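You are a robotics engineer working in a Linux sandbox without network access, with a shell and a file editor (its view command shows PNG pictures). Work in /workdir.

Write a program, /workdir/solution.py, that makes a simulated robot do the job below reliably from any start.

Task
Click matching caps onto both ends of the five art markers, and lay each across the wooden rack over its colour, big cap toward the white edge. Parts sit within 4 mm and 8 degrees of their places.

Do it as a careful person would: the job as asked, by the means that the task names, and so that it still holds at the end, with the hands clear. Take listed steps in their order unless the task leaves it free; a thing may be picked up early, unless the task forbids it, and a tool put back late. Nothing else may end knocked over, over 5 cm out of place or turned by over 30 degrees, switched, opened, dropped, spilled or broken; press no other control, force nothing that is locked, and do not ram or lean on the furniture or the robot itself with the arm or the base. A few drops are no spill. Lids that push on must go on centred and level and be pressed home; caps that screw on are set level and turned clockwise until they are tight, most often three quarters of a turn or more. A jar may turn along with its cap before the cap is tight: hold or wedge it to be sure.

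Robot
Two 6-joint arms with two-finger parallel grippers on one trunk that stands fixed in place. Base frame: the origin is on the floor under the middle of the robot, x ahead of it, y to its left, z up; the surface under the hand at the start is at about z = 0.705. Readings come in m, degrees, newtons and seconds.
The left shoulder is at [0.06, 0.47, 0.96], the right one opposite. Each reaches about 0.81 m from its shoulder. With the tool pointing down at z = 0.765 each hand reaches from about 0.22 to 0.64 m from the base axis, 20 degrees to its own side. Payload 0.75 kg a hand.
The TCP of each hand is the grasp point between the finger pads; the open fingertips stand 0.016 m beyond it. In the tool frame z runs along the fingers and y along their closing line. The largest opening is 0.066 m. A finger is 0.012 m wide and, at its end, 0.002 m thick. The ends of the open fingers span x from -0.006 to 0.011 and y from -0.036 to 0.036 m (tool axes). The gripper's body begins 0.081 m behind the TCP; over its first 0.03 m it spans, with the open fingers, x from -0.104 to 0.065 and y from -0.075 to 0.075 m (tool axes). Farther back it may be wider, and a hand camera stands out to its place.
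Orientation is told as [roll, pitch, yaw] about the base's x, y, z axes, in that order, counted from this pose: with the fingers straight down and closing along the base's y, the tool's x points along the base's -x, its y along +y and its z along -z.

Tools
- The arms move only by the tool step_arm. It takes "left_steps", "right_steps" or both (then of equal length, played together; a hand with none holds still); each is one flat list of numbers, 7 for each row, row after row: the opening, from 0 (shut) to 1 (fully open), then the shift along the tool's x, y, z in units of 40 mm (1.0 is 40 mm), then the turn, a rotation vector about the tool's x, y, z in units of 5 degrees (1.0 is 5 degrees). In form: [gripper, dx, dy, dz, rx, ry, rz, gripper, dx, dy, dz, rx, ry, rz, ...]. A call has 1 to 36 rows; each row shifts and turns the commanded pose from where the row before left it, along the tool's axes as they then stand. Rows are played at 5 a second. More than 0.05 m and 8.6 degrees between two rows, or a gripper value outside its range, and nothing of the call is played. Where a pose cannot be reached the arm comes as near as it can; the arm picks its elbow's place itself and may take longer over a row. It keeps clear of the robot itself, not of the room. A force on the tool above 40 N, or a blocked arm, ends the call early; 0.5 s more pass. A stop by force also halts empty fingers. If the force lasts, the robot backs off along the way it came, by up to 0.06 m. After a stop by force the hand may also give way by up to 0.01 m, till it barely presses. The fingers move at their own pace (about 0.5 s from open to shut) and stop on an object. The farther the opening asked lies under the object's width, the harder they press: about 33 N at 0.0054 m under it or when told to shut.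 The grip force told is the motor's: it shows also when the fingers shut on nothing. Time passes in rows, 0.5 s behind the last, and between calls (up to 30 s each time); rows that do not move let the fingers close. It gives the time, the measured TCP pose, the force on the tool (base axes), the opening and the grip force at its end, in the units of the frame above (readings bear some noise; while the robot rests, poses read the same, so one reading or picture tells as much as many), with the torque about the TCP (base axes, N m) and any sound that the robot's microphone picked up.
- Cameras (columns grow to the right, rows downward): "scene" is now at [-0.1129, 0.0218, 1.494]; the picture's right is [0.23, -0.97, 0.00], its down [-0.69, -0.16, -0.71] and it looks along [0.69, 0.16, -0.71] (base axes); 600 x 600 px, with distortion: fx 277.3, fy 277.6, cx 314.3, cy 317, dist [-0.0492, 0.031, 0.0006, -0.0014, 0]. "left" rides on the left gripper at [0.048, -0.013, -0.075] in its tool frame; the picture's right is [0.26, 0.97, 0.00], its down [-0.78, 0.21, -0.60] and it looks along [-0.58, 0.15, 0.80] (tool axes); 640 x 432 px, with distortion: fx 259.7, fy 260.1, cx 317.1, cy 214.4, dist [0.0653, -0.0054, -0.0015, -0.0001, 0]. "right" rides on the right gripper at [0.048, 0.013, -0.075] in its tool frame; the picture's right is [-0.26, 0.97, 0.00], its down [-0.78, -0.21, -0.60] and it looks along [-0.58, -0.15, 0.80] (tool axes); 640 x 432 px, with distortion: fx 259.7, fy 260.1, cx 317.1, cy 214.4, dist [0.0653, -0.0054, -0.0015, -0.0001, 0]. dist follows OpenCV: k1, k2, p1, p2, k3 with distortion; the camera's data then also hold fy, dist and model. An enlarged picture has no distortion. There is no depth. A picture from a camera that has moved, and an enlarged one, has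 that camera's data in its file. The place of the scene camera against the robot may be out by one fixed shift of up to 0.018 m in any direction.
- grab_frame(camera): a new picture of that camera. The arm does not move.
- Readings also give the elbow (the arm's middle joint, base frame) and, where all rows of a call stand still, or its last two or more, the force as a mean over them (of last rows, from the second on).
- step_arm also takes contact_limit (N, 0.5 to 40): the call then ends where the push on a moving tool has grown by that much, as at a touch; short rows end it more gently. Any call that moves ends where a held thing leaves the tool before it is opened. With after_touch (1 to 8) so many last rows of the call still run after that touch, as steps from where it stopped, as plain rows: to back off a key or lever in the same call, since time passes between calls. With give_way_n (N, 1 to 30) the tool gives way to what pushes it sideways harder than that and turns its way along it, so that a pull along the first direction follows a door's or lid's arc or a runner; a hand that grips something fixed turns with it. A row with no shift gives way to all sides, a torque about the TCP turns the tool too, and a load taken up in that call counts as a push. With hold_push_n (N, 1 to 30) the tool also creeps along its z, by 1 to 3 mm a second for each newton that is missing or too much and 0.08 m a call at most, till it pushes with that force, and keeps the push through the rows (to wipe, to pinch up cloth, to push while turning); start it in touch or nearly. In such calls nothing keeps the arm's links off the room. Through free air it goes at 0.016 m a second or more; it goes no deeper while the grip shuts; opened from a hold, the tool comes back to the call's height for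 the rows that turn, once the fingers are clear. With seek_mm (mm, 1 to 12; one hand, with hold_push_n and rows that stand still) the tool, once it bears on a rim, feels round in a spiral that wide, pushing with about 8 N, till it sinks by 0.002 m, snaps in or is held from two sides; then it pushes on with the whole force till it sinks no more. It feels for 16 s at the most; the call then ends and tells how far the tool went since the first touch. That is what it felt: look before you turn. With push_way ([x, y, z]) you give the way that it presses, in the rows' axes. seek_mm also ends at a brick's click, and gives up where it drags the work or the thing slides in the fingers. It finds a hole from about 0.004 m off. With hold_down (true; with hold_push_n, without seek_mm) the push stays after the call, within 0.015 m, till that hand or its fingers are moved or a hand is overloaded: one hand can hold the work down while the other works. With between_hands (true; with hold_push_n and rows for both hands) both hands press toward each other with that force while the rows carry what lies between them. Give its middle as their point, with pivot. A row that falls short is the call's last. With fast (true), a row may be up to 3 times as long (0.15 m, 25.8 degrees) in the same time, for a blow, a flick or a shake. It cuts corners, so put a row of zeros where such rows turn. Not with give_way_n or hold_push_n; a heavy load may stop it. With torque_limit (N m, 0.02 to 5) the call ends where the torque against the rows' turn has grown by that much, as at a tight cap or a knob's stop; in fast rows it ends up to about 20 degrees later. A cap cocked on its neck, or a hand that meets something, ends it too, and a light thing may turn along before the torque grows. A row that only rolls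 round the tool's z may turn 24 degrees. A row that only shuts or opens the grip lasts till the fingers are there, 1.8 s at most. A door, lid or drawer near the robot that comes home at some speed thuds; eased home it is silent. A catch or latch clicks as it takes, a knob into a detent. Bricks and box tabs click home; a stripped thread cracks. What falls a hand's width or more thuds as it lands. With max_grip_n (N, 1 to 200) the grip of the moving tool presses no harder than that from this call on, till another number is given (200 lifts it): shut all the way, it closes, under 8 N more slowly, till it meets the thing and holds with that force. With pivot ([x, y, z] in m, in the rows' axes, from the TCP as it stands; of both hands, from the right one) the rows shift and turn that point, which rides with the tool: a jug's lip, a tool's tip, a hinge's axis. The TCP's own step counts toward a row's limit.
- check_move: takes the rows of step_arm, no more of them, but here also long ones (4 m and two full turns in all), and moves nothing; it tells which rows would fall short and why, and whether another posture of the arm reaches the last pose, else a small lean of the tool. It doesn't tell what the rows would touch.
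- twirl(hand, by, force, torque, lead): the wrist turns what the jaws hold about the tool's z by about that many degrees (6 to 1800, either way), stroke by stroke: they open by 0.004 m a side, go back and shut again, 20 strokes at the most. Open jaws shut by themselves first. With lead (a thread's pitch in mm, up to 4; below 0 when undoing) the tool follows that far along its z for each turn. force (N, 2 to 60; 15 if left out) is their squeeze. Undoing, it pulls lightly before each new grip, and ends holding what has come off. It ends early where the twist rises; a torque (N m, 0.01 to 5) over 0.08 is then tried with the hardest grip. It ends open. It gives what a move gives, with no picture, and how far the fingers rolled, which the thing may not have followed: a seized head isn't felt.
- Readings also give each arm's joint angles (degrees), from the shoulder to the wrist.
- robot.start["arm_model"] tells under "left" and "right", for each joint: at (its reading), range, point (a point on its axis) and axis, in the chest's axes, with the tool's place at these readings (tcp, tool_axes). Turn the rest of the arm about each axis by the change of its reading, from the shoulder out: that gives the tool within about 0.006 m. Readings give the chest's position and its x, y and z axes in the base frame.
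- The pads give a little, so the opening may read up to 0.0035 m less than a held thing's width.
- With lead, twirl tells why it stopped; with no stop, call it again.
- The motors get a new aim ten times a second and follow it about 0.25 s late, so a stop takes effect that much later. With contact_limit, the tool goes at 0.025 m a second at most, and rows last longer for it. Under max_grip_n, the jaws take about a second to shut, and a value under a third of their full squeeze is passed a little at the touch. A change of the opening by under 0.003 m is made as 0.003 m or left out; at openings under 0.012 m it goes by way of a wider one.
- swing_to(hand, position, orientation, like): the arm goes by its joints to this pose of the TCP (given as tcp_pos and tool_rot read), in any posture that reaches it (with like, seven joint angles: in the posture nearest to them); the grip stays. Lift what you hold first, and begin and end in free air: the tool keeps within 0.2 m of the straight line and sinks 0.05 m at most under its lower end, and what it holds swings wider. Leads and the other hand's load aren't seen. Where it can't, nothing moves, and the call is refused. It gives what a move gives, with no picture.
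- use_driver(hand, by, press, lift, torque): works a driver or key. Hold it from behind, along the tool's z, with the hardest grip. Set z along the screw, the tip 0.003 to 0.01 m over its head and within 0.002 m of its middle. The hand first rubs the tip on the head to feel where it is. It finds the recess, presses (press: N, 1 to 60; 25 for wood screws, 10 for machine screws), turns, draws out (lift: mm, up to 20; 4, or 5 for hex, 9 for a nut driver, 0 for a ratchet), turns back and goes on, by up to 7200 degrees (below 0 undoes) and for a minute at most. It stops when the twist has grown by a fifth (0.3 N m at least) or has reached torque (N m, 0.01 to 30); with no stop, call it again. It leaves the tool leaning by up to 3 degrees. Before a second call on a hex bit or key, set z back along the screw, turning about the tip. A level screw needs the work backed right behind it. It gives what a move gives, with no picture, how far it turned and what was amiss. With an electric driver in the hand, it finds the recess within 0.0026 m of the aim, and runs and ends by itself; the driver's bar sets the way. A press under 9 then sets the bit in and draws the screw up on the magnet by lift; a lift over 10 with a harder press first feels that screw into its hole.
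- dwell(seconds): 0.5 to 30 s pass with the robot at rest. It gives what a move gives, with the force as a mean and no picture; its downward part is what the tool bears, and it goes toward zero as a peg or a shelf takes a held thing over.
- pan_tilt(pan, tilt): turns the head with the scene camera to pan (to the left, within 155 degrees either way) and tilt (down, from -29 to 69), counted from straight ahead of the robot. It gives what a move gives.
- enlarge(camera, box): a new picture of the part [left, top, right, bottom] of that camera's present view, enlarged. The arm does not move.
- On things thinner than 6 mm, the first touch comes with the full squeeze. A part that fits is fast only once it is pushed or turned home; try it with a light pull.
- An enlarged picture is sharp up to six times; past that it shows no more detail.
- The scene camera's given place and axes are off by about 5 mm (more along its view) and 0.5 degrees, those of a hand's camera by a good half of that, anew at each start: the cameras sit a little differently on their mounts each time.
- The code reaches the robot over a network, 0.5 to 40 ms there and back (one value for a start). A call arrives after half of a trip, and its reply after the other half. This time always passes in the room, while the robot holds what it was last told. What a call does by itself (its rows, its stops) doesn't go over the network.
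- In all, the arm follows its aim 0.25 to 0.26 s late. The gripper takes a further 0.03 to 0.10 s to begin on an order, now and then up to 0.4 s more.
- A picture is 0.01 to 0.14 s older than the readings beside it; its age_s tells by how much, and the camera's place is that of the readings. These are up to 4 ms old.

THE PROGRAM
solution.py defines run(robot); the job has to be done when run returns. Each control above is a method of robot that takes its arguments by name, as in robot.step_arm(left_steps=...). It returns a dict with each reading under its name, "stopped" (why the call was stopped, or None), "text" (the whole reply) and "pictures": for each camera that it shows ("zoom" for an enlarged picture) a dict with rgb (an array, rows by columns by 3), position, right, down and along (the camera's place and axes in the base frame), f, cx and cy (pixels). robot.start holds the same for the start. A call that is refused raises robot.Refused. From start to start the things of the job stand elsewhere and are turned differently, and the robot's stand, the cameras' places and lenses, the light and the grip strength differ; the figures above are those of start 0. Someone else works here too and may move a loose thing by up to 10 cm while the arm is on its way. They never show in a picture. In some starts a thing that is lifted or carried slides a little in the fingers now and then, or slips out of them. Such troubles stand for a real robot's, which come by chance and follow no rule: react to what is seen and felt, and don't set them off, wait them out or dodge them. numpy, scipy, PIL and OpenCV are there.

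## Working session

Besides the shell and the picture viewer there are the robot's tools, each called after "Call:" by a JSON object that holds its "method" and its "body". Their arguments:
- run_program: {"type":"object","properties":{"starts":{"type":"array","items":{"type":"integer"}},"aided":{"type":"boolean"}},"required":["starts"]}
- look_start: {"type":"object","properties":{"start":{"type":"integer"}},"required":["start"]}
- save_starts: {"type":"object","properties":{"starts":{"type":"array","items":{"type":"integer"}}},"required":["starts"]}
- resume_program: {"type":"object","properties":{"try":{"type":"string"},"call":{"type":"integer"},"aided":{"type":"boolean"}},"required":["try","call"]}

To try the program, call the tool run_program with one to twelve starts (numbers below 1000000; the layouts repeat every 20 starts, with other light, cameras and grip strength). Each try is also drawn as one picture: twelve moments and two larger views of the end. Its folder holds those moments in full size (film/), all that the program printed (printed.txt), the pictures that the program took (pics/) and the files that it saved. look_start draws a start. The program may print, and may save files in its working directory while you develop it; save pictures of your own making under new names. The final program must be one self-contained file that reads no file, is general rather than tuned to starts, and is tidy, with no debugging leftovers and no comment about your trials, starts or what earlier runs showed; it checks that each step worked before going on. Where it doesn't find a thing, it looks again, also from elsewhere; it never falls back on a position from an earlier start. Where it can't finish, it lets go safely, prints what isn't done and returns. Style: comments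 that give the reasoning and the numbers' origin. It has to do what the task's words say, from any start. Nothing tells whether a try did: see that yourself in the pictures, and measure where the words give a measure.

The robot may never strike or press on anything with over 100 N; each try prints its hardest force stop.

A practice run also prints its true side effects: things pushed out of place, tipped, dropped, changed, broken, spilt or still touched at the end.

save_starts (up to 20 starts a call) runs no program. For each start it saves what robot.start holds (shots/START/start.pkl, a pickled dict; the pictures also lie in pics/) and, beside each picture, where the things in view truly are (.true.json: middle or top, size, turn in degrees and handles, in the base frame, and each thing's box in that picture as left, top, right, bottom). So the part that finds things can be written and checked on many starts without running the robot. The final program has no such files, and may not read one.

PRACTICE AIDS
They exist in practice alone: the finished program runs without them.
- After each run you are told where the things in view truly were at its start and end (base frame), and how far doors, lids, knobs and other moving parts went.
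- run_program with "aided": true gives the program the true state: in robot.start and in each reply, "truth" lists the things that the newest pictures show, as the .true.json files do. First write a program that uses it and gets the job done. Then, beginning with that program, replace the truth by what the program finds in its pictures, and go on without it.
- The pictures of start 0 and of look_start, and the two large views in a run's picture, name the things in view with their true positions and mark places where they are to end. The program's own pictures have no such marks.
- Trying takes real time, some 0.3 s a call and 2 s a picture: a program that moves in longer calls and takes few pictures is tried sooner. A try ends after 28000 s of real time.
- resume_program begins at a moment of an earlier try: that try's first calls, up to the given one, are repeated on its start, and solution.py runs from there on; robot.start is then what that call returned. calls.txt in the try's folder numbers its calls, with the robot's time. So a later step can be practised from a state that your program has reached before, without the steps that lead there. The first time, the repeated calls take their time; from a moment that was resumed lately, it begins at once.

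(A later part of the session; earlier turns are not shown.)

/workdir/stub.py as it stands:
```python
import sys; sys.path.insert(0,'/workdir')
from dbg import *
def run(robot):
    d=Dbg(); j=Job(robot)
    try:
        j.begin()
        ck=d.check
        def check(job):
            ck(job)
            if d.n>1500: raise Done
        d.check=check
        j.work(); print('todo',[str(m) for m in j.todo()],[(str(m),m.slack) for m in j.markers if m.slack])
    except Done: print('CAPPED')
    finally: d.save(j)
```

Call:
{"method": "run_program", "body": {"starts": [600,601,602,603,604,605,606,607,608,609]}}

```text
start 600: the program ran to its end; ended at 1333 s after 916 calls; force stops 0; side effects: none; picture: runs/046_start600/film.png
truly, at the start (base frame, m): wooden marker rack middle [0.455, 0.094, 0.726], turned 7.0 degrees; red art marker middle [0.472, 0.295, 0.721], turned 92.0 degrees; yellow art marker middle [0.381, 0.29, 0.721], turned 101.0 degrees; green art marker middle [0.32, 0.275, 0.721], turned 93.0 degrees; blue art marker middle [0.529, 0.28, 0.721], turned 99.0 degrees; purple art marker middle [0.427, 0.27, 0.721], turned 97.0 degrees; big red art marker cap middle [0.42, -0.083, 0.722], turned 101.0 degrees; small red art marker cap middle [0.36, -0.191, 0.721], turned 105.0 degrees; big yellow art marker cap middle [0.314, -0.088, 0.722], turned 90.0 degrees; small yellow art marker cap middle [0.518, -0.195, 0.721], turned 82.0 degrees; big green art marker cap middle [0.523, -0.088, 0.722], turned 105.0 degrees; small green art marker cap middle [0.417, -0.2, 0.721], turned 86.0 degrees; big blue art marker cap middle [0.372, -0.102, 0.722], turned 111.0 degrees; small blue art marker cap middle [0.463, -0.185,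 0.721], turned 100.0 degrees; big purple art marker cap middle [0.465, -0.098, 0.722], turned 86.0 degrees; small purple art marker cap middle [0.316, -0.197, 0.721], turned 90.0 degrees
truly, at the end (base frame, m): wooden marker rack middle [0.455, 0.094, 0.726], turned 7.0 degrees; red art marker middle [0.454, 0.158, 0.738], turned 97.0 degrees; yellow art marker middle [0.458, 0.126, 0.738], turned -83.0 degrees; green art marker middle [0.462, 0.095, 0.738], turned -83.0 degrees; blue art marker middle [0.467, 0.063, 0.738], turned -178.0 degrees; purple art marker middle [0.469, 0.031, 0.738], turned -166.0 degrees; big red art marker cap middle [0.502, 0.164, 0.738], turned 97.0 degrees; small red art marker cap middle [0.38, 0.149, 0.738], turned -83.0 degrees; big yellow art marker cap middle [0.506, 0.132, 0.738], turned 97.0 degrees; small yellow art marker cap middle [0.384, 0.117, 0.738], turned -83.0 degrees; big green art marker cap middle [0.51, 0.1, 0.738], turned 97.0 degrees; small green art marker cap middle [0.387, 0.086, 0.738], turned -83.0 degrees; big blue art marker cap middle [0.514, 0.069, 0.738], turned 97.0 degrees; small blue art marker cap middle [0.392, 0.054, 0.738], turned -83.0 degrees; big purple art marker cap middle [0.517, 0.037, 0.738], turned 97.0 degrees; small purple art marker cap middle [0.395, 0.022, 0.738], turned -83.0 degrees
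the big red cap has not gone on: looking again
red marker: done
yellow marker: done
green marker: done
blue marker: done
purple marker: done

start 601: the program ran to its end; ended at 1109 s after 736 calls; force stops 0; side effects: none; picture: runs/046_start601/film.png
truly, at the start (base frame, m): wooden marker rack middle [0.544, 0.035, 0.726], turned 7.0 degrees; red art marker middle [0.527, 0.222, 0.721], turned 97.0 degrees; yellow art marker middle [0.437, 0.218, 0.721], turned 106.0 degrees; green art marker middle [0.375, 0.203, 0.721], turned 98.0 degrees; blue art marker middle [0.585, 0.207, 0.721], turned 104.0 degrees; purple art marker middle [0.482, 0.198, 0.721], turned 102.0 degrees; big red art marker cap middle [0.473, -0.155, 0.722], turned 107.0 degrees; small red art marker cap middle [0.413, -0.262, 0.721], turned 105.0 degrees; big yellow art marker cap middle [0.367, -0.16, 0.722], turned 96.0 degrees; small yellow art marker cap middle [0.571, -0.268, 0.721], turned 82.0 degrees; big green art marker cap middle [0.576, -0.161, 0.722], turned 110.0 degrees; small green art marker cap middle [0.47, -0.272, 0.721], turned 86.0 degrees; big blue art marker cap middle [0.425, -0.174, 0.722], turned 116.0 degrees; small blue art marker cap middle [0.516, -0.258, 0.721], turned 100.0 degrees; big purple art marker cap middle [0.518, -0.17, 0.722], turned 92.0 degrees; small purple art marker cap middle [0.369, -0.269, 0.721], turned 90.0 degrees
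truly, at the end (base frame, m): wooden marker rack middle [0.545, 0.035, 0.726], turned 7.0 degrees; red art marker middle [0.545, 0.099, 0.738], turned -83.0 degrees; yellow art marker middle [0.548, 0.068, 0.738], turned -83.0 degrees; green art marker middle [0.552, 0.036, 0.738], turned -83.0 degrees; blue art marker middle [0.556, 0.004, 0.738], turned 97.0 degrees; purple art marker middle [0.56, -0.028, 0.738], turned 97.0 degrees; big red art marker cap middle [0.593, 0.105, 0.738], turned 97.0 degrees; small red art marker cap middle [0.471, 0.09, 0.738], turned -83.0 degrees; big yellow art marker cap middle [0.596, 0.073, 0.738], turned 97.0 degrees; small yellow art marker cap middle [0.474, 0.058, 0.738], turned -83.0 degrees; big green art marker cap middle [0.6, 0.042, 0.738], turned 97.0 degrees; small green art marker cap middle [0.477, 0.027, 0.738], turned -83.0 degrees; big blue art marker cap middle [0.604, 0.01, 0.738], turned -83.0 degrees; small blue art marker cap middle [0.482, -0.005, 0.738], turned -83.0 degrees; big purple art marker cap middle [0.608, -0.022, 0.738], turned -83.0 degrees; small purple art marker cap middle [0.486, -0.037, 0.738], turned 97.0 degrees
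red marker: done
yellow marker: done
green marker: done
blue marker: done
purple marker: done

start 602: the program ran to its end; ended at 1078 s after 713 calls; force stops 0; side effects: none; picture: runs/046_start602/film.png
truly, at the start (base frame, m): wooden marker rack middle [0.545, 0.158, 0.726], turned -4.0 degrees; red art marker middle [0.472, 0.345, 0.721], turned 104.0 degrees; yellow art marker middle [0.381, 0.34, 0.721], turned 113.0 degrees; green art marker middle [0.32, 0.325, 0.721], turned 105.0 degrees; blue art marker middle [0.529, 0.33, 0.721], turned 111.0 degrees; purple art marker middle [0.427, 0.32, 0.721], turned 109.0 degrees; big red art marker cap middle [0.42, -0.033, 0.722], turned 116.0 degrees; small red art marker cap middle [0.36, -0.141, 0.721], turned 107.0 degrees; big yellow art marker cap middle [0.314, -0.038, 0.722], turned 106.0 degrees; small yellow art marker cap middle [0.518, -0.145, 0.721], turned 83.0 degrees; big green art marker cap middle [0.522, -0.038, 0.722], turned 118.0 degrees; small green art marker cap middle [0.417, -0.15, 0.721], turned 88.0 degrees; big blue art marker cap middle [0.372, -0.053, 0.722], turned 123.0 degrees; small blue art marker cap middle [0.463, -0.135, 0.721], turned 102.0 degrees; big purple art marker cap middle [0.465, -0.048, 0.722], turned 102.0 degrees; small purple art marker cap middle [0.316, -0.147, 0.721], turned 92.0 degrees
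truly, at the end (base frame, m): wooden marker rack middle [0.545, 0.158, 0.726], turned -4.0 degrees; red art marker middle [0.557, 0.222, 0.738], turned 87.0 degrees; yellow art marker middle [0.555, 0.19, 0.738], turned -94.0 degrees; green art marker middle [0.553, 0.158, 0.738], turned -94.0 degrees; blue art marker middle [0.55, 0.126, 0.738], turned -94.0 degrees; purple art marker middle [0.549, 0.094, 0.738], turned 171.0 degrees; big red art marker cap middle [0.605, 0.219, 0.738], turned 86.0 degrees; small red art marker cap middle [0.482, 0.227, 0.738], turned -94.0 degrees; big yellow art marker cap middle [0.603, 0.187, 0.738], turned 86.0 degrees; small yellow art marker cap middle [0.48, 0.195, 0.738], turned -94.0 degrees; big green art marker cap middle [0.6, 0.155, 0.738], turned 86.0 degrees; small green art marker cap middle [0.478, 0.163, 0.738], turned -94.0 degrees; big blue art marker cap middle [0.598, 0.123, 0.738], turned 86.0 degrees; small blue art marker cap middle [0.475, 0.131, 0.738], turned -94.0 degrees; big purple art marker cap middle [0.597, 0.091, 0.738], turned 86.0 degrees; small purple art marker cap middle [0.474, 0.099, 0.738], turned -94.0 degrees
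red marker: done
yellow marker: done
green marker: done
blue marker: done
purple marker: done

start 603: the program ran to its end; ended at 1070 s after 725 calls; force stops 0; side effects: none; picture: runs/046_start603/film.png
truly, at the start (base frame, m): wooden marker rack middle [0.33, 0.159, 0.726], turned 23.0 degrees; red art marker middle [0.473, 0.365, 0.721], turned 74.0 degrees; yellow art marker middle [0.383, 0.362, 0.721], turned 83.0 degrees; green art marker middle [0.321, 0.347, 0.721], turned 75.0 degrees; blue art marker middle [0.531, 0.35, 0.721], turned 81.0 degrees; purple art marker middle [0.428, 0.341, 0.721], turned 79.0 degrees; big red art marker cap middle [0.417, -0.012, 0.722], turned 79.0 degrees; small red art marker cap middle [0.356, -0.119, 0.721], turned 103.0 degrees; big yellow art marker cap middle [0.311, -0.016, 0.722], turned 69.0 degrees; small yellow art marker cap middle [0.514, -0.125, 0.721], turned 80.0 degrees; big green art marker cap middle [0.52, -0.018, 0.722], turned 83.0 degrees; small green art marker cap middle [0.413, -0.129, 0.721], turned 84.0 degrees; big blue art marker cap middle [0.369, -0.031, 0.722], turned 89.0 degrees; small blue art marker cap middle [0.46, -0.115, 0.721], turned 98.0 degrees; big purple art marker cap middle [0.462, -0.027, 0.722], turned 65.0 degrees; small purple art marker cap middle [0.312, -0.125, 0.721], turned 88.0 degrees
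truly, at the end (base frame, m): wooden marker rack middle [0.33, 0.159, 0.726], turned 23.0 degrees; red art marker middle [0.312, 0.221, 0.738], turned -70.0 degrees; yellow art marker middle [0.324, 0.191, 0.738], turned -67.0 degrees; green art marker middle [0.337, 0.162, 0.738], turned -67.0 degrees; blue art marker middle [0.349, 0.132, 0.738], turned -67.0 degrees; purple art marker middle [0.362, 0.103, 0.738], turned -100.0 degrees; big red art marker cap middle [0.356, 0.239, 0.738], turned 113.0 degrees; small red art marker cap middle [0.242, 0.192, 0.738], turned -67.0 degrees; big yellow art marker cap middle [0.368, 0.21, 0.738], turned 113.0 degrees; small yellow art marker cap middle [0.255, 0.162, 0.738], turned -67.0 degrees; big green art marker cap middle [0.381, 0.18, 0.738], turned 113.0 degrees; small green art marker cap middle [0.267, 0.133, 0.738], turned -67.0 degrees; big blue art marker cap middle [0.393, 0.151, 0.738], turned 113.0 degrees; small blue art marker cap middle [0.28, 0.103, 0.738], turned -67.0 degrees; big purple art marker cap middle [0.406, 0.122, 0.738], turned 113.0 degrees; small purple art marker cap middle [0.293, 0.074, 0.738], turned -67.0 degrees
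red marker: done
yellow marker: done
green marker: done
blue marker: done
purple marker: done

start 604: the program ran to its end; ended at 1112 s after 730 calls; force stops 0; side effects: none; picture: runs/046_start604/film.png
truly, at the start (base frame, m): wooden marker rack middle [0.491, 0.025, 0.726], turned 84.0 degrees; red art marker middle [0.52, 0.266, 0.721], turned 90.0 degrees; yellow art marker middle [0.429, 0.262, 0.721], turned 100.0 degrees; green art marker middle [0.368, 0.247, 0.721], turned 91.0 degrees; blue art marker middle [0.577, 0.251, 0.721], turned 98.0 degrees; purple art marker middle [0.475, 0.241, 0.721], turned 96.0 degrees; big red art marker cap middle [0.466, -0.111, 0.722], turned 99.0 degrees; small red art marker cap middle [0.406, -0.219, 0.721], turned 105.0 degrees; big yellow art marker cap middle [0.36, -0.116, 0.722], turned 88.0 degrees; small yellow art marker cap middle [0.564, -0.224, 0.721], turned 82.0 degrees; big green art marker cap middle [0.569, -0.117, 0.722], turned 103.0 degrees; small green art marker cap middle [0.463, -0.229, 0.721], turned 86.0 degrees; big blue art marker cap middle [0.418, -0.131, 0.722], turned 109.0 degrees; small blue art marker cap middle [0.509, -0.214, 0.721], turned 100.0 degrees; big purple art marker cap middle [0.511, -0.126, 0.722], turned 84.0 degrees; small purple art marker cap middle [0.362, -0.225, 0.721], turned 90.0 degrees
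truly, at the end (base frame, m): wooden marker rack middle [0.492, 0.025, 0.726], turned 84.0 degrees; red art marker middle [0.429, 0.04, 0.738], turned 177.0 degrees; yellow art marker middle [0.461, 0.036, 0.738], turned -6.0 degrees; green art marker middle [0.493, 0.032, 0.738], turned -6.0 degrees; blue art marker middle [0.524, 0.029, 0.738], turned 174.0 degrees; purple art marker middle [0.556, 0.026, 0.738], turned 174.0 degrees; big red art marker cap middle [0.434, 0.087, 0.738], turned 174.0 degrees; small red art marker cap middle [0.421, -0.035, 0.738], turned -6.0 degrees; big yellow art marker cap middle [0.466, 0.083, 0.738], turned 174.0 degrees; small yellow art marker cap middle [0.453, -0.039, 0.738], turned -6.0 degrees; big green art marker cap middle [0.498, 0.08, 0.738], turned 174.0 degrees; small green art marker cap middle [0.485, -0.042, 0.738], turned -6.0 degrees; big blue art marker cap middle [0.53, 0.077, 0.738], turned -6.0 degrees; small blue art marker cap middle [0.516, -0.045, 0.738], turned -6.0 degrees; big purple art marker cap middle [0.561, 0.074, 0.738], turned 174.0 degrees; small purple art marker cap middle [0.548, -0.049, 0.738], turned -6.0 degrees
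red marker: done
yellow marker: done
green marker: done
blue marker: done
purple marker: done

start 605: the program ran to its end; ended at 1177 s after 776 calls; force stops 0; side effects: none; picture: runs/046_start605/film.png
truly, at the start (base frame, m): wooden marker rack middle [0.564, 0.073, 0.727], turned -74.0 degrees; red art marker middle [0.472, 0.345, 0.721], turned 92.0 degrees; yellow art marker middle [0.381, 0.34, 0.721], turned 101.0 degrees; green art marker middle [0.32, 0.325, 0.721], turned 93.0 degrees; blue art marker middle [0.529, 0.33, 0.721], turned 99.0 degrees; purple art marker middle [0.427, 0.32, 0.721], turned 97.0 degrees; big red art marker cap middle [0.42, -0.033, 0.722], turned 101.0 degrees; small red art marker cap middle [0.36, -0.141, 0.721], turned 105.0 degrees; big yellow art marker cap middle [0.314, -0.038, 0.722], turned 90.0 degrees; small yellow art marker cap middle [0.518, -0.145, 0.721], turned 82.0 degrees; big green art marker cap middle [0.522, -0.038, 0.722], turned 104.0 degrees; small green art marker cap middle [0.417, -0.15, 0.721], turned 86.0 degrees; big blue art marker cap middle [0.372, -0.053, 0.722], turned 110.0 degrees; small blue art marker cap middle [0.463, -0.135, 0.721], turned 100.0 degrees; big purple art marker cap middle [0.465, -0.048, 0.722], turned 86.0 degrees; small purple art marker cap middle [0.316, -0.147, 0.721], turned 90.0 degrees
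truly, at the end (base frame, m): wooden marker rack middle [0.564, 0.074, 0.727], turned -74.0 degrees; red art marker middle [0.627, 0.084, 0.739], turned 6.0 degrees; yellow art marker middle [0.596, 0.077, 0.739], turned 11.0 degrees; green art marker middle [0.566, 0.067, 0.739], turned -125.0 degrees; blue art marker middle [0.535, 0.059, 0.739], turned -74.0 degrees; purple art marker middle [0.505, 0.048, 0.739], turned 3.0 degrees; big red art marker cap middle [0.64, 0.038, 0.74], turned 16.0 degrees; small red art marker cap middle [0.607, 0.156, 0.738], turned -164.0 degrees; big yellow art marker cap middle [0.609, 0.03, 0.74], turned 16.0 degrees; small yellow art marker cap middle [0.576, 0.149, 0.738], turned -164.0 degrees; big green art marker cap middle [0.579, 0.021, 0.74], turned 16.0 degrees; small green art marker cap middle [0.545, 0.139, 0.737], turned -164.0 degrees; big blue art marker cap middle [0.548, 0.013, 0.74], turned 16.0 degrees; small blue art marker cap middle [0.514, 0.131, 0.737], turned -164.0 degrees; big purple art marker cap middle [0.518, 0.002, 0.74], turned 16.0 degrees; small purple art marker cap middle [0.484, 0.12, 0.738], turned -164.0 degrees
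red marker: done
yellow marker: done
green marker: done
blue marker: done
purple marker: done

start 606: the program ran to its end; ended at 1123 s after 731 calls; force stops 0; side effects: none; picture: runs/046_start606/film.png
truly, at the start (base frame, m): wooden marker rack middle [0.504, 0.038, 0.726], turned 96.0 degrees; red art marker middle [0.422, 0.295, 0.721], turned 90.0 degrees; yellow art marker middle [0.331, 0.29, 0.721], turned 100.0 degrees; green art marker middle [0.27, 0.275, 0.721], turned 91.0 degrees; blue art marker middle [0.479, 0.28, 0.721], turned 97.0 degrees; purple art marker middle [0.377, 0.27, 0.721], turned 95.0 degrees; big red art marker cap middle [0.37, -0.083, 0.722], turned 99.0 degrees; small red art marker cap middle [0.31, -0.191, 0.721], turned 105.0 degrees; big yellow art marker cap middle [0.264, -0.088, 0.722], turned 88.0 degrees; small yellow art marker cap middle [0.468, -0.195, 0.721], turned 82.0 degrees; big green art marker cap middle [0.472, -0.088, 0.722], turned 102.0 degrees; small green art marker cap middle [0.367, -0.2, 0.721], turned 86.0 degrees; big blue art marker cap middle [0.322, -0.103, 0.722], turned 109.0 degrees; small blue art marker cap middle [0.413, -0.185, 0.721], turned 100.0 degrees; big purple art marker cap middle [0.415, -0.098, 0.722], turned 84.0 degrees; small purple art marker cap middle [0.266, -0.197, 0.721], turned 90.0 degrees
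truly, at the end (base frame, m): wooden marker rack middle [0.504, 0.038, 0.726], turned 96.0 degrees; red art marker middle [0.44, 0.039, 0.738], turned 4.0 degrees; yellow art marker middle [0.472, 0.041, 0.738], turned 2.0 degrees; green art marker middle [0.504, 0.045, 0.738], turned 6.0 degrees; blue art marker middle [0.536, 0.047, 0.738], turned 6.0 degrees; purple art marker middle [0.568, 0.049, 0.738], turned 6.0 degrees; big red art marker cap middle [0.435, 0.086, 0.738], turned -174.0 degrees; small red art marker cap middle [0.447, -0.036, 0.738], turned 6.0 degrees; big yellow art marker cap middle [0.467, 0.089, 0.738], turned -174.0 degrees; small yellow art marker cap middle [0.479, -0.034, 0.738], turned 6.0 degrees; big green art marker cap middle [0.499, 0.093, 0.738], turned -174.0 degrees; small green art marker cap middle [0.511, -0.03, 0.738], turned 6.0 degrees; big blue art marker cap middle [0.531, 0.095, 0.738], turned -174.0 degrees; small blue art marker cap middle [0.543, -0.027, 0.738], turned 6.0 degrees; big purple art marker cap middle [0.563, 0.097, 0.738], turned -174.0 degrees; small purple art marker cap middle [0.575, -0.025, 0.738], turned 6.0 degrees
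red marker: done
yellow marker: done
green marker: done
blue marker: done
purple marker: done

start 607: the program ran to its end; ended at 1403 s after 839 calls; force stops 0; side effects: none; picture: runs/046_start607/film.png
truly, at the start (base frame, m): wooden marker rack middle [0.341, 0.086, 0.726], turned -162.0 degrees; red art marker middle [0.466, 0.318, 0.721], turned 78.0 degrees; yellow art marker middle [0.376, 0.312, 0.721], turned 87.0 degrees; green art marker middle [0.315, 0.296, 0.721], turned 79.0 degrees; blue art marker middle [0.524, 0.304, 0.721], turned 85.0 degrees; purple art marker middle [0.422, 0.292, 0.721], turned 83.0 degrees; big red art marker cap middle [0.419, -0.061, 0.722], turned 83.0 degrees; small red art marker cap middle [0.361, -0.169, 0.721], turned 105.0 degrees; big yellow art marker cap middle [0.313, -0.067, 0.722], turned 73.0 degrees; small yellow art marker cap middle [0.519, -0.172, 0.721], turned 81.0 degrees; big green art marker cap middle [0.522, -0.064, 0.722], turned 86.0 degrees; small green art marker cap middle [0.418, -0.178, 0.721], turned 85.0 degrees; big blue art marker cap middle [0.372, -0.081, 0.722], turned 93.0 degrees; small blue art marker cap middle [0.464, -0.162, 0.721], turned 100.0 degrees; big purple art marker cap middle [0.464, -0.075, 0.722], turned 69.0 degrees; small purple art marker cap middle [0.317, -0.176, 0.721], turned 89.0 degrees
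truly, at the end (base frame, m): wooden marker rack middle [0.341, 0.086, 0.726], turned -162.0 degrees; red art marker middle [0.354, 0.023, 0.738], turned 58.0 degrees; yellow art marker middle [0.344, 0.053, 0.738], turned -70.0 degrees; green art marker middle [0.334, 0.084, 0.738], turned -72.0 degrees; blue art marker middle [0.324, 0.114, 0.738], turned -72.0 degrees; purple art marker middle [0.313, 0.144, 0.738], turned -72.0 degrees; big red art marker cap middle [0.309, 0.008, 0.738], turned -72.0 degrees; small red art marker cap middle [0.425, 0.046, 0.738], turned 108.0 degrees; big yellow art marker cap middle [0.298, 0.038, 0.738], turned -72.0 degrees; small yellow art marker cap middle [0.415, 0.077, 0.738], turned 108.0 degrees; big green art marker cap middle [0.289, 0.069, 0.738], turned -72.0 degrees; small green art marker cap middle [0.406, 0.107, 0.738], turned 108.0 degrees; big blue art marker cap middle [0.279, 0.1, 0.738], turned -72.0 degrees; small blue art marker cap middle [0.396, 0.138, 0.738], turned 108.0 degrees; big purple art marker cap middle [0.268, 0.13, 0.738], turned -72.0 degrees; small purple art marker cap middle [0.384, 0.168, 0.738], turned 108.0 degrees
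red marker: done
yellow marker: done
green marker: done
blue marker: done
purple marker: done

start 608: the program ran to its end; ended at 2438 s after 1356 calls; force stops 0; side effects: none; picture: runs/046_start608/film.png
truly, at the start (base frame, m): wooden marker rack middle [0.523, 0.006, 0.726], turned -41.0 degrees; red art marker middle [0.472, 0.245, 0.721], turned 101.0 degrees; yellow art marker middle [0.381, 0.24, 0.721], turned 110.0 degrees; green art marker middle [0.32, 0.225, 0.721], turned 102.0 degrees; blue art marker middle [0.529, 0.23, 0.721], turned 108.0 degrees; purple art marker middle [0.427, 0.22, 0.721], turned 106.0 degrees; big red art marker cap middle [0.42, -0.133, 0.722], turned 112.0 degrees; small red art marker cap middle [0.36, -0.241, 0.721], turned 106.0 degrees; big yellow art marker cap middle [0.314, -0.138, 0.722], turned 102.0 degrees; small yellow art marker cap middle [0.518, -0.245, 0.721], turned 83.0 degrees; big green art marker cap middle [0.522, -0.138, 0.722], turned 115.0 degrees; small green art marker cap middle [0.417, -0.25, 0.721], turned 87.0 degrees; big blue art marker cap middle [0.372, -0.153, 0.722], turned 120.0 degrees; small blue art marker cap middle [0.463, -0.235, 0.721], turned 101.0 degrees; big purple art marker cap middle [0.465, -0.148, 0.722], turned 98.0 degrees; small purple art marker cap middle [0.316, -0.247, 0.721], turned 91.0 degrees
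truly, at the end (base frame, m): wooden marker rack middle [0.524, 0.007, 0.726], turned -41.0 degrees; red art marker middle [0.434, 0.223, 0.722], turned -82.0 degrees; yellow art marker middle [0.552, 0.025, 0.738], turned -137.0 degrees; green art marker middle [0.528, 0.003, 0.738], turned 92.0 degrees; blue art marker middle [0.509, -0.023, 0.738], turned -142.0 degrees; purple art marker middle [0.488, -0.047, 0.738], turned -149.0 degrees; big red art marker cap middle [0.482, 0.223, 0.722], turned 90.0 degrees; small red art marker cap middle [0.681, 0.15, 0.712], turned 10.0 degrees; big yellow art marker cap middle [0.588, -0.006, 0.738], turned 49.0 degrees; small yellow art marker cap middle [0.495, 0.074, 0.738], turned -131.0 degrees; big green art marker cap middle [0.564, -0.028, 0.738], turned 49.0 degrees; small green art marker cap middle [0.472, 0.052, 0.738], turned -131.0 degrees; big blue art marker cap middle [0.545, -0.054, 0.738], turned 49.0 degrees; small blue art marker cap middle [0.452, 0.027, 0.738], turned -131.0 degrees; big purple art marker cap middle [0.524, -0.078, 0.738], turned 49.0 degrees; small purple art marker cap middle [0.431, 0.002, 0.738], turned -131.0 degrees
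the big red cap is not where it was: looking again
row 35 steps farther than a row can; nothing moved: looking again
row 33 steps farther than a row can; nothing moved: looking again
left hand out of reach, approached as far as the arm can: looking again
row 7 steps farther than a row can; nothing moved: looking again
row 19 steps farther than a row can; nothing moved: looking again
left hand out of reach, approached as far as the arm can: looking again
left hand out of reach, approached as far as the arm can: looking again
left hand out of reach, approached as far as the arm can: looking again
left hand out of reach, approached as far as the arm can: looking again
left hand out of reach, approached as far as the arm can: looking again
left hand out of reach, approached as far as the arm can: looking again
left hand out of reach, approached as far as the arm can: looking again
out of reach: looking again
row 35 steps farther than a row can; nothing moved: looking again
row 33 steps farther than a row can; nothing moved: looking again
left hand out of reach, approached as far as the arm can: looking again
row 8 steps farther than a row can; nothing moved: looking again
left hand out of reach, approached as far as the arm can: looking again
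left hand out of reach, approached as far as the arm can: looking again
left hand out of reach, approached as far as the arm can: looking again
left hand out of reach, approached as far as the arm can: looking again
left hand out of reach, approached as far as the arm can: looking again
left hand out of reach, approached as far as the arm can: looking again
out of reach: looking again
the small red cap is not where it was: looking again
the small red cap is out of reach: looking again
the small red cap is out of reach: looking again
red marker: not done: its small cap is not on, it is not in its place on the rack
yellow marker: done
green marker: done
blue marker: done
purple marker: done

start 609: the program ran to its end; ended at 1099 s after 740 calls; force stops 0; side effects: none; picture: runs/046_start609/film.png
truly, at the start (base frame, m): wooden marker rack middle [0.527, 0.07, 0.725], turned 78.0 degrees; red art marker middle [0.422, 0.245, 0.721], turned 106.0 degrees; yellow art marker middle [0.331, 0.24, 0.721], turned 115.0 degrees; green art marker middle [0.27, 0.225, 0.721], turned 107.0 degrees; blue art marker middle [0.479, 0.23, 0.721], turned 113.0 degrees; purple art marker middle [0.377, 0.22, 0.721], turned 111.0 degrees; big red art marker cap middle [0.37, -0.133, 0.722], turned 118.0 degrees; small red art marker cap middle [0.31, -0.241, 0.721], turned 107.0 degrees; big yellow art marker cap middle [0.264, -0.138, 0.722], turned 108.0 degrees; small yellow art marker cap middle [0.468, -0.245, 0.721], turned 84.0 degrees; big green art marker cap middle [0.472, -0.138, 0.722], turned 121.0 degrees; small green art marker cap middle [0.367, -0.25, 0.721], turned 88.0 degrees; big blue art marker cap middle [0.322, -0.153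, 0.722], turned 126.0 degrees; small blue art marker cap middle [0.413, -0.235, 0.721], turned 102.0 degrees; big purple art marker cap middle [0.415, -0.148, 0.722], turned 104.0 degrees; small purple art marker cap middle [0.266, -0.247, 0.721], turned 92.0 degrees
truly, at the end (base frame, m): wooden marker rack middle [0.528, 0.07, 0.725], turned 79.0 degrees; red art marker middle [0.468, 0.09, 0.743], turned -46.0 degrees; yellow art marker middle [0.499, 0.084, 0.74], turned -15.0 degrees; green art marker middle [0.53, 0.076, 0.737], turned -15.0 degrees; blue art marker middle [0.561, 0.07, 0.734], turned -15.0 degrees; purple art marker middle [0.593, 0.064, 0.731], turned 169.0 degrees; big red art marker cap middle [0.478, 0.137, 0.742], turned 169.0 degrees; small red art marker cap middle [0.453, 0.017, 0.744], turned -11.0 degrees; big yellow art marker cap middle [0.509, 0.131, 0.739], turned 169.0 degrees; small yellow art marker cap middle [0.484, 0.01, 0.741], turned -11.0 degrees; big green art marker cap middle [0.54, 0.123, 0.736], turned 169.0 degrees; small green art marker cap middle [0.515, 0.002, 0.738], turned -11.0 degrees; big blue art marker cap middle [0.571, 0.117, 0.733], turned 169.0 degrees; small blue art marker cap middle [0.547, -0.003, 0.735], turned -11.0 degrees; big purple art marker cap middle [0.602, 0.111, 0.73], turned 164.0 degrees; small purple art marker cap middle [0.578, -0.009, 0.733], turned -17.0 degrees
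red marker: done
yellow marker: done
green marker: done
blue marker: done
purple marker: done
```

View /workdir/runs/046_start608/film.png

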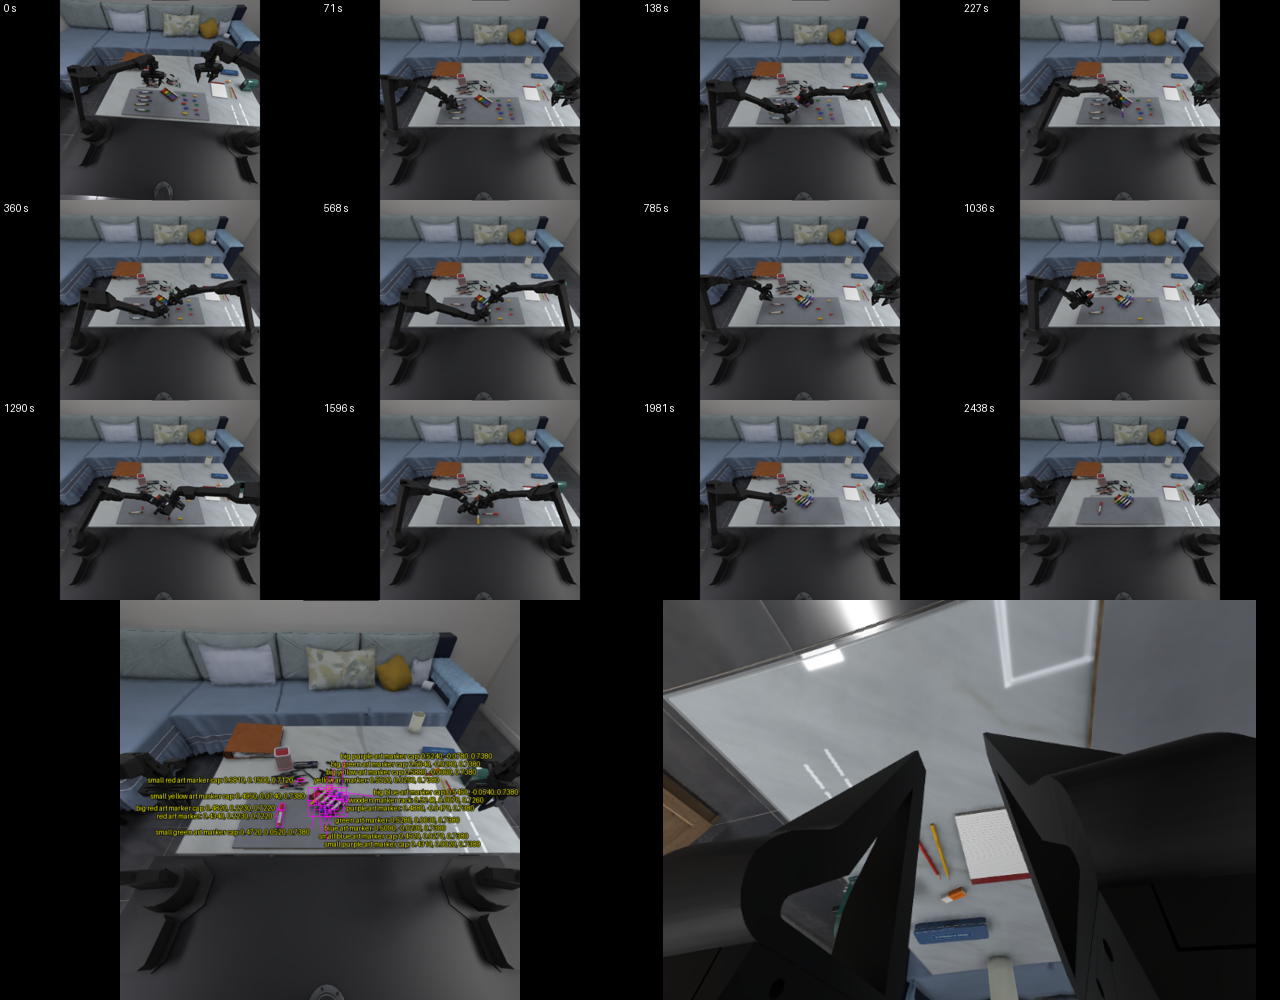

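```bash
cd /workdir; cp stub.py solution.py; head -5 runs/046_start608/calls.txt | cut -c1-200; awk 'NR>600' runs/046_start608/calls.txt | cut -c1-110 | head -150
```

```text
1 2.2 s swing_to
2 3.9 s swing_to
3 5.0 s pan_tilt
4 5.0 s enlarge
5 5.0 s enlarge
601 956.9 s step_arm
602 958.1 s step_arm
603 959.2 s step_arm
604 960.4 s step_arm
605 962.5 s step_arm
606 963.8 s step_arm
607 965.0 s step_arm
608 966.3 s step_arm
609 967.7 s step_arm
610 969.2 s step_arm
611 979.0 s step_arm
612 979.8 s swing_to
613 987.6 s step_arm
614 988.6 s step_arm
615 989.8 s step_arm
616 996.5 s step_arm
617 997.3 s swing_to
618 998.0 s swing_to
619 998.8 s swing_to
620 998.8 s enlarge
621 998.9 s enlarge
622 998.9 s enlarge
623 1009.5 s step_arm
624 1017.3 s step_arm
625 1018.1 s step_arm
626 1023.5 s step_arm
627 1024.3 s swing_to
628 1025.0 s swing_to
629 1025.8 s swing_to
630 1025.8 s enlarge
631 1025.9 s enlarge
632 1025.9 s enlarge
633 1036.1 s step_arm
634 1042.1 s step_arm
635 1049.5 s step_arm
636 1055.5 s step_arm
637 1057.9 s step_arm
638 1063.5 s step_arm
639 1071.2 s step_arm
640 1079.0 s step_arm
641 1082.9 s step_arm
642 1090.7 s step_arm
643 1095.6 s step_arm
644 1100.2 s step_arm
645 1100.9 s swing_to
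646 1101.7 s swing_to
647 1102.4 s swing_to
648 1102.5 s enlarge
649 1102.5 s enlarge
650 1102.6 s enlarge
651 1109.8 s step_arm
652 1117.6 s step_arm
653 1125.3 s step_arm
654 1129.4 s step_arm
655 1135.0 s step_arm
656 1135.7 s swing_to
657 1137.3 s step_arm
658 1137.3 s grab_frame
659 1139.2 s step_arm
660 1140.3 s step_arm
661 1141.5 s step_arm
662 1142.6 s step_arm
663 1143.8 s step_arm
664 1144.9 s step_arm
665 1146.7 s step_arm
666 1148.0 s step_arm
667 1149.2 s step_arm
668 1150.5 s step_arm
669 1151.8 s step_arm
670 1159.6 s step_arm
671 1162.1 s step_arm
672 1162.9 s swing_to
673 1169.2 s step_arm
674 1170.0 s swing_to
675 1171.3 s step_arm
676 1171.3 s grab_frame
677 1172.8 s step_arm
678 1174.2 s step_arm
679 1175.8 s step_arm
680 1177.0 s step_arm
681 1178.1 s step_arm
682 1179.3 s step_arm
683 1180.4 s step_arm
684 1181.8 s step_arm
685 1183.3 s step_arm
686 1185.2 s step_arm
687 1185.3 s grab_frame
688 1196.9 s step_arm
689 1201.4 s step_arm
690 1209.2 s step_arm
691 1210.5 s step_arm
692 1211.2 s swing_to
693 1211.3 s grab_frame
694 1213.7 s step_arm
695 1219.7 s step_arm
696 1225.0 s step_arm
697 1225.1 s grab_frame
698 1225.2 s enlarge
699 1227.5 s step_arm
700 1235.2 s step_arm
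701 1236.0 s swing_to
702 1236.0 s grab_frame
703 1237.6 s step_arm
704 1238.8 s step_arm
705 1238.8 s grab_frame
706 1238.9 s grab_frame
707 1240.9 s step_arm
708 1240.9 s grab_frame
709 1241.0 s grab_frame
710 1242.7 s step_arm
711 1243.9 s step_arm
712 1245.0 s step_arm
713 1246.2 s step_arm
714 1247.3 s step_arm
715 1248.4 s step_arm
716 1249.6 s step_arm
717 1250.7 s step_arm
718 1251.8 s step_arm
719 1253.2 s step_arm
720 1254.5 s step_arm
721 1255.9 s step_arm
722 1263.4 s step_arm
723 1264.2 s swing_to
724 1264.2 s grab_frame
725 1264.3 s enlarge
726 1266.1 s step_arm
727 1273.7 s step_arm
728 1274.4 s swing_to
729 1274.5 s grab_frame
730 1276.2 s step_arm
731 1277.3 s step_arm
732 1277.3 s grab_frame
733 1277.5 s grab_frame
734 1279.4 s step_arm
735 1279.4 s grab_frame
736 1279.5 s grab_frame
737 1281.3 s step_arm
738 1282.4 s step_arm
739 1283.6 s step_arm
740 1284.7 s step_arm
741 1285.9 s step_arm
742 1287.0 s step_arm
743 1288.1 s step_arm
744 1289.3 s step_arm
745 1290.4 s step_arm
746 1291.6 s step_arm
747 1292.7 s step_arm
748 1293.7 s step_arm
749 1294.6 s step_arm
750 1295.5 s step_arm
```

Call:
{"method": "run_program", "body": {"starts": [608,600], "aided": true}}

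```text
start 608: the program ran to its end; ended at 1688 s after 980 calls; force stops 0; side effects: none; picture: runs/047_start608/film.png
truly, at the start (base frame, m): wooden marker rack middle [0.523, 0.006, 0.726], turned -41.0 degrees; red art marker middle [0.472, 0.245, 0.721], turned 101.0 degrees; yellow art marker middle [0.381, 0.24, 0.721], turned 110.0 degrees; green art marker middle [0.32, 0.225, 0.721], turned 102.0 degrees; blue art marker middle [0.529, 0.23, 0.721], turned 108.0 degrees; purple art marker middle [0.427, 0.22, 0.721], turned 106.0 degrees; big red art marker cap middle [0.42, -0.133, 0.722], turned 112.0 degrees; small red art marker cap middle [0.36, -0.241, 0.721], turned 106.0 degrees; big yellow art marker cap middle [0.314, -0.138, 0.722], turned 102.0 degrees; small yellow art marker cap middle [0.518, -0.245, 0.721], turned 83.0 degrees; big green art marker cap middle [0.522, -0.138, 0.722], turned 115.0 degrees; small green art marker cap middle [0.417, -0.25, 0.721], turned 87.0 degrees; big blue art marker cap middle [0.372, -0.153, 0.722], turned 120.0 degrees; small blue art marker cap middle [0.463, -0.235, 0.721], turned 101.0 degrees; big purple art marker cap middle [0.465, -0.148, 0.722], turned 98.0 degrees; small purple art marker cap middle [0.316, -0.247, 0.721], turned 91.0 degrees
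truly, at the end (base frame, m): wooden marker rack middle [0.523, 0.006, 0.726], turned -41.0 degrees; red art marker middle [0.313, 0.247, 0.722], turned 5.0 degrees; yellow art marker middle [0.551, 0.025, 0.738], turned 49.0 degrees; green art marker middle [0.529, 0.001, 0.738], turned 49.0 degrees; blue art marker middle [0.507, -0.022, 0.738], turned -131.0 degrees; purple art marker middle [0.487, -0.047, 0.738], turned 172.0 degrees; big red art marker cap middle [0.314, 0.295, 0.722], turned 179.0 degrees; small red art marker cap middle [0.488, 0.185, 0.729], turned 114.0 degrees; big yellow art marker cap middle [0.587, -0.007, 0.738], turned 49.0 degrees; small yellow art marker cap middle [0.494, 0.074, 0.738], turned -131.0 degrees; big green art marker cap middle [0.565, -0.03, 0.738], turned 49.0 degrees; small green art marker cap middle [0.473, 0.05, 0.738], turned -131.0 degrees; big blue art marker cap middle [0.544, -0.054, 0.738], turned 49.0 degrees; small blue art marker cap middle [0.451, 0.027, 0.738], turned -131.0 degrees; big purple art marker cap middle [0.523, -0.078, 0.738], turned 49.0 degrees; small purple art marker cap middle [0.43, 0.002, 0.738], turned -131.0 degrees
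row 35 steps farther than a row can; nothing moved: looking again
row 33 steps farther than a row can; nothing moved: looking again
left hand out of reach, approached as far as the arm can: looking again
row 7 steps farther than a row can; nothing moved: looking again
row 18 steps farther than a row can; nothing moved: looking again
left hand out of reach, approached as far as the arm can: looking again
left hand out of reach, approached as far as the arm can: looking again
left hand out of reach, approached as far as the arm can: looking again
left hand out of reach, approached as far as the arm can: looking again
left hand out of reach, approached as far as the arm can: looking again
left hand out of reach, approached as far as the arm can: looking again
out of reach: looking again
the small red cap is not where it was: looking again
the small red cap cannot be seen well enough: looking again
the small red cap is not where it was: looking again
the small red cap is not where it was: looking again
the small red cap is not where it was: looking again
the small red cap is not where it was: looking again
the small red cap is not where it was: looking again
the small red cap is not where it was: looking again
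todo ['red marker'] []

start 600: the program ran to its end; ended at 1323 s after 831 calls; force stops 0; side effects: none; picture: runs/047_start600/film.png
truly, at the start (base frame, m): wooden marker rack middle [0.455, 0.094, 0.726], turned 7.0 degrees; red art marker middle [0.472, 0.295, 0.721], turned 92.0 degrees; yellow art marker middle [0.381, 0.29, 0.721], turned 101.0 degrees; green art marker middle [0.32, 0.275, 0.721], turned 93.0 degrees; blue art marker middle [0.529, 0.28, 0.721], turned 99.0 degrees; purple art marker middle [0.427, 0.27, 0.721], turned 97.0 degrees; big red art marker cap middle [0.42, -0.083, 0.722], turned 101.0 degrees; small red art marker cap middle [0.36, -0.191, 0.721], turned 105.0 degrees; big yellow art marker cap middle [0.314, -0.088, 0.722], turned 90.0 degrees; small yellow art marker cap middle [0.518, -0.195, 0.721], turned 82.0 degrees; big green art marker cap middle [0.523, -0.088, 0.722], turned 105.0 degrees; small green art marker cap middle [0.417, -0.2, 0.721], turned 86.0 degrees; big blue art marker cap middle [0.372, -0.102, 0.722], turned 111.0 degrees; small blue art marker cap middle [0.463, -0.185, 0.721], turned 100.0 degrees; big purple art marker cap middle [0.465, -0.098, 0.722], turned 86.0 degrees; small purple art marker cap middle [0.316, -0.197, 0.721], turned 90.0 degrees
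truly, at the end (base frame, m): wooden marker rack middle [0.455, 0.094, 0.726], turned 7.0 degrees; red art marker middle [0.455, 0.158, 0.738], turned -85.0 degrees; yellow art marker middle [0.458, 0.127, 0.738], turned -83.0 degrees; green art marker middle [0.462, 0.095, 0.738], turned -83.0 degrees; blue art marker middle [0.466, 0.063, 0.738], turned -83.0 degrees; purple art marker middle [0.47, 0.031, 0.738], turned -172.0 degrees; big red art marker cap middle [0.503, 0.164, 0.738], turned 97.0 degrees; small red art marker cap middle [0.381, 0.149, 0.738], turned -83.0 degrees; big yellow art marker cap middle [0.506, 0.132, 0.738], turned 97.0 degrees; small yellow art marker cap middle [0.384, 0.117, 0.738], turned -83.0 degrees; big green art marker cap middle [0.509, 0.1, 0.738], turned 97.0 degrees; small green art marker cap middle [0.387, 0.086, 0.738], turned -83.0 degrees; big blue art marker cap middle [0.514, 0.069, 0.738], turned 97.0 degrees; small blue art marker cap middle [0.392, 0.054, 0.738], turned -83.0 degrees; big purple art marker cap middle [0.518, 0.037, 0.738], turned 97.0 degrees; small purple art marker cap middle [0.395, 0.022, 0.738], turned -83.0 degrees
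todo [] []
```

```bash
cd /workdir && grep -n -E "clicked|PRINT|plan |shelve|lay_down|squeeze|raising" runs/047_start608/out.txt | cut -c1-170; echo; grep -E "clicked|PRINT|plan |shelve|lay_down|squeeze|raising" runs/047_start600/out.txt | cut -c1-170 | tail -22
```

```text
52:[23] plan purple marker left 1.8 tilt 30 way 1 roll 0
57:[38] plan big purple cap right 0.0 tilt 0 way 1 roll 0
101:[88] clicked big purple cap 1 -1.4
102:[95] plan small purple cap right 0.0 tilt 0 way 1 roll 0
140:[140] clicked small purple cap 1 -0.1
141:[145] shelve left 0.4501381252881629 0.0
167:[173] plan blue marker left 1.7 tilt 30 way -1 roll 0
172:[186] plan big blue cap right 0.0 tilt 0 way 1 roll 0
215:[238] clicked big blue cap 1 -4.9
216:[245] plan small blue cap right 0.0 tilt 0 way 1 roll 0
251:[291] clicked small blue cap 1 -0.5
252:[296] shelve left 0.22463603217869835 0.0
272:[319] plan green marker left 1.6 tilt 30 way -1 roll 0
277:[334] plan big green cap right 0.2 tilt 5 way 1 roll -5
317:[382] clicked big green cap 1 -1.5
318:[389] plan small green cap right 0.0 tilt 0 way 1 roll 0
356:[435] clicked small green cap 1 -0.7
357:[440] shelve left 0.18380154141591906 0.0
375:[461] plan red marker left 1.6 tilt 30 way -1 roll 0
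380:[476] plan big red cap right 0.0 tilt 0 way 1 roll 0
419:[523] clicked big red cap 1 -1.0
420:[530] plan small red cap right 0.0 tilt 0 way 1 roll 0
460:[580] clicked small red cap 0 -3.3
461:[585] lay_down red marker 709 0.0934009380992941 0.0 (array([0.31, 0.06, 0.72]), array([-0., -1.]))
462:[587] PRINT row 35 steps farther than a row can; nothing moved: looking again
463:[588] PRINT row 33 steps farther than a row can; nothing moved: looking again
464:[589] PRINT left hand out of reach, approached as far as the arm can: looking again
475:[597] lay_down red marker 709 0.11450460057391468 0.0 (array([0.31, 0.24, 0.72]), array([0., 1.]))
476:[598] PRINT row 7 steps farther than a row can; nothing moved: looking again
478:[599] PRINT row 18 steps farther than a row can; nothing moved: looking again
479:[600] PRINT left hand out of reach, approached as far as the arm can: looking again
490:[607] lay_down red marker 709 0.17076999547051083 0.0 (array([0.31, 0.24, 0.72]), array([0., 1.]))
491:[608] PRINT left hand out of reach, approached as far as the arm can: looking again
492:[609] PRINT left hand out of reach, approached as far as the arm can: looking again
493:[610] PRINT left hand out of reach, approached as far as the arm can: looking again
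494:[611] PRINT left hand out of reach, approached as far as the arm can: looking again
495:[612] PRINT left hand out of reach, approached as far as the arm can: looking again
496:[617] PRINT out of reach: looking again
507:[624] lay_down red marker 709 0.1046146920341908 0.0 (array([0.31, 0.24, 0.72]), array([0., 1.]))
522:[646] plan red marker left 1.6 tilt 30 way -1 roll 0
527:[657] plan small red cap right 0.0 tilt 0 way 1 roll 0
530:[661] PRINT the small red cap is not where it was: looking again
548:[684] lay_down red marker 719 0.08436069348102929 0.0 (array([0.31, 0.24, 0.72]), array([0., 1.]))
552:[699] PRINT the small red cap cannot be seen well enough: looking again
565:[704] plan yellow marker left 1.6 tilt 30 way -1 roll 0
570:[718] plan big yellow cap right 0.0 tilt 0 way 1 roll 0
612:[770] clicked big yellow cap 1 -1.1
613:[777] plan small yellow cap right 0.0 tilt 0 way 1 roll 0
647:[823] clicked small yellow cap 1 -0.7
648:[828] shelve left 0.10719875295060956 0.0
667:[859] PRINT the small red cap is not where it was: looking again
682:[879] PRINT the small red cap is not where it was: looking again
697:[899] PRINT the small red cap is not where it was: looking again
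718:[928] plan small red cap left 0.0 tilt 0 way 1 roll 0
721:[933] PRINT the small red cap is not where it was: looking again
734:[949] PRINT the small red cap is not where it was: looking again
747:[964] PRINT the small red cap is not where it was: looking again

[291] lay_down blue marker 185 0.09582988486221648 0.0 (array([0.36, 0.06, 0.72]), array([0., 1.]))
[313] squeeze blue marker small 0.0 0.0
[324] raising 586 1.0 (array([ 0.33, -0.02,  0.79]), array([-0.32, -0.56]), np.float64(0.0), array([ 15., -90.]))
[375] shelve left 7.424465725669336 -25.0
[395] plan green marker left 0.0 tilt 0 way 1 roll 0
[407] plan big green cap right 0.9 tilt 10 way 1 roll -10
[457] clicked big green cap 1 -5.9
[464] plan small green cap right 0.0 tilt 0 way 1 roll 0
[508] clicked small green cap 1 -0.8
[513] shelve left 0.0 0.0
[535] plan yellow marker left 0.0 tilt 0 way 1 roll 0
[547] plan big yellow cap right 0.0 tilt 0 way 1 roll 0
[624] clicked big yellow cap 1 -1.4
[631] plan small yellow cap right 0.0 tilt 0 way 1 roll 0
[674] clicked small yellow cap 1 -1.4
[679] shelve left 0.0 0.0
[700] plan red marker left 0.0 tilt 0 way 1 roll 0
[712] plan big red cap right 0.0 tilt 0 way 1 roll 0
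[755] clicked big red cap 1 -1.0
[762] plan small red cap right 0.0 tilt 0 way 1 roll 0
[805] clicked small red cap 1 -0.8
[810] shelve left 0.0 0.0
```

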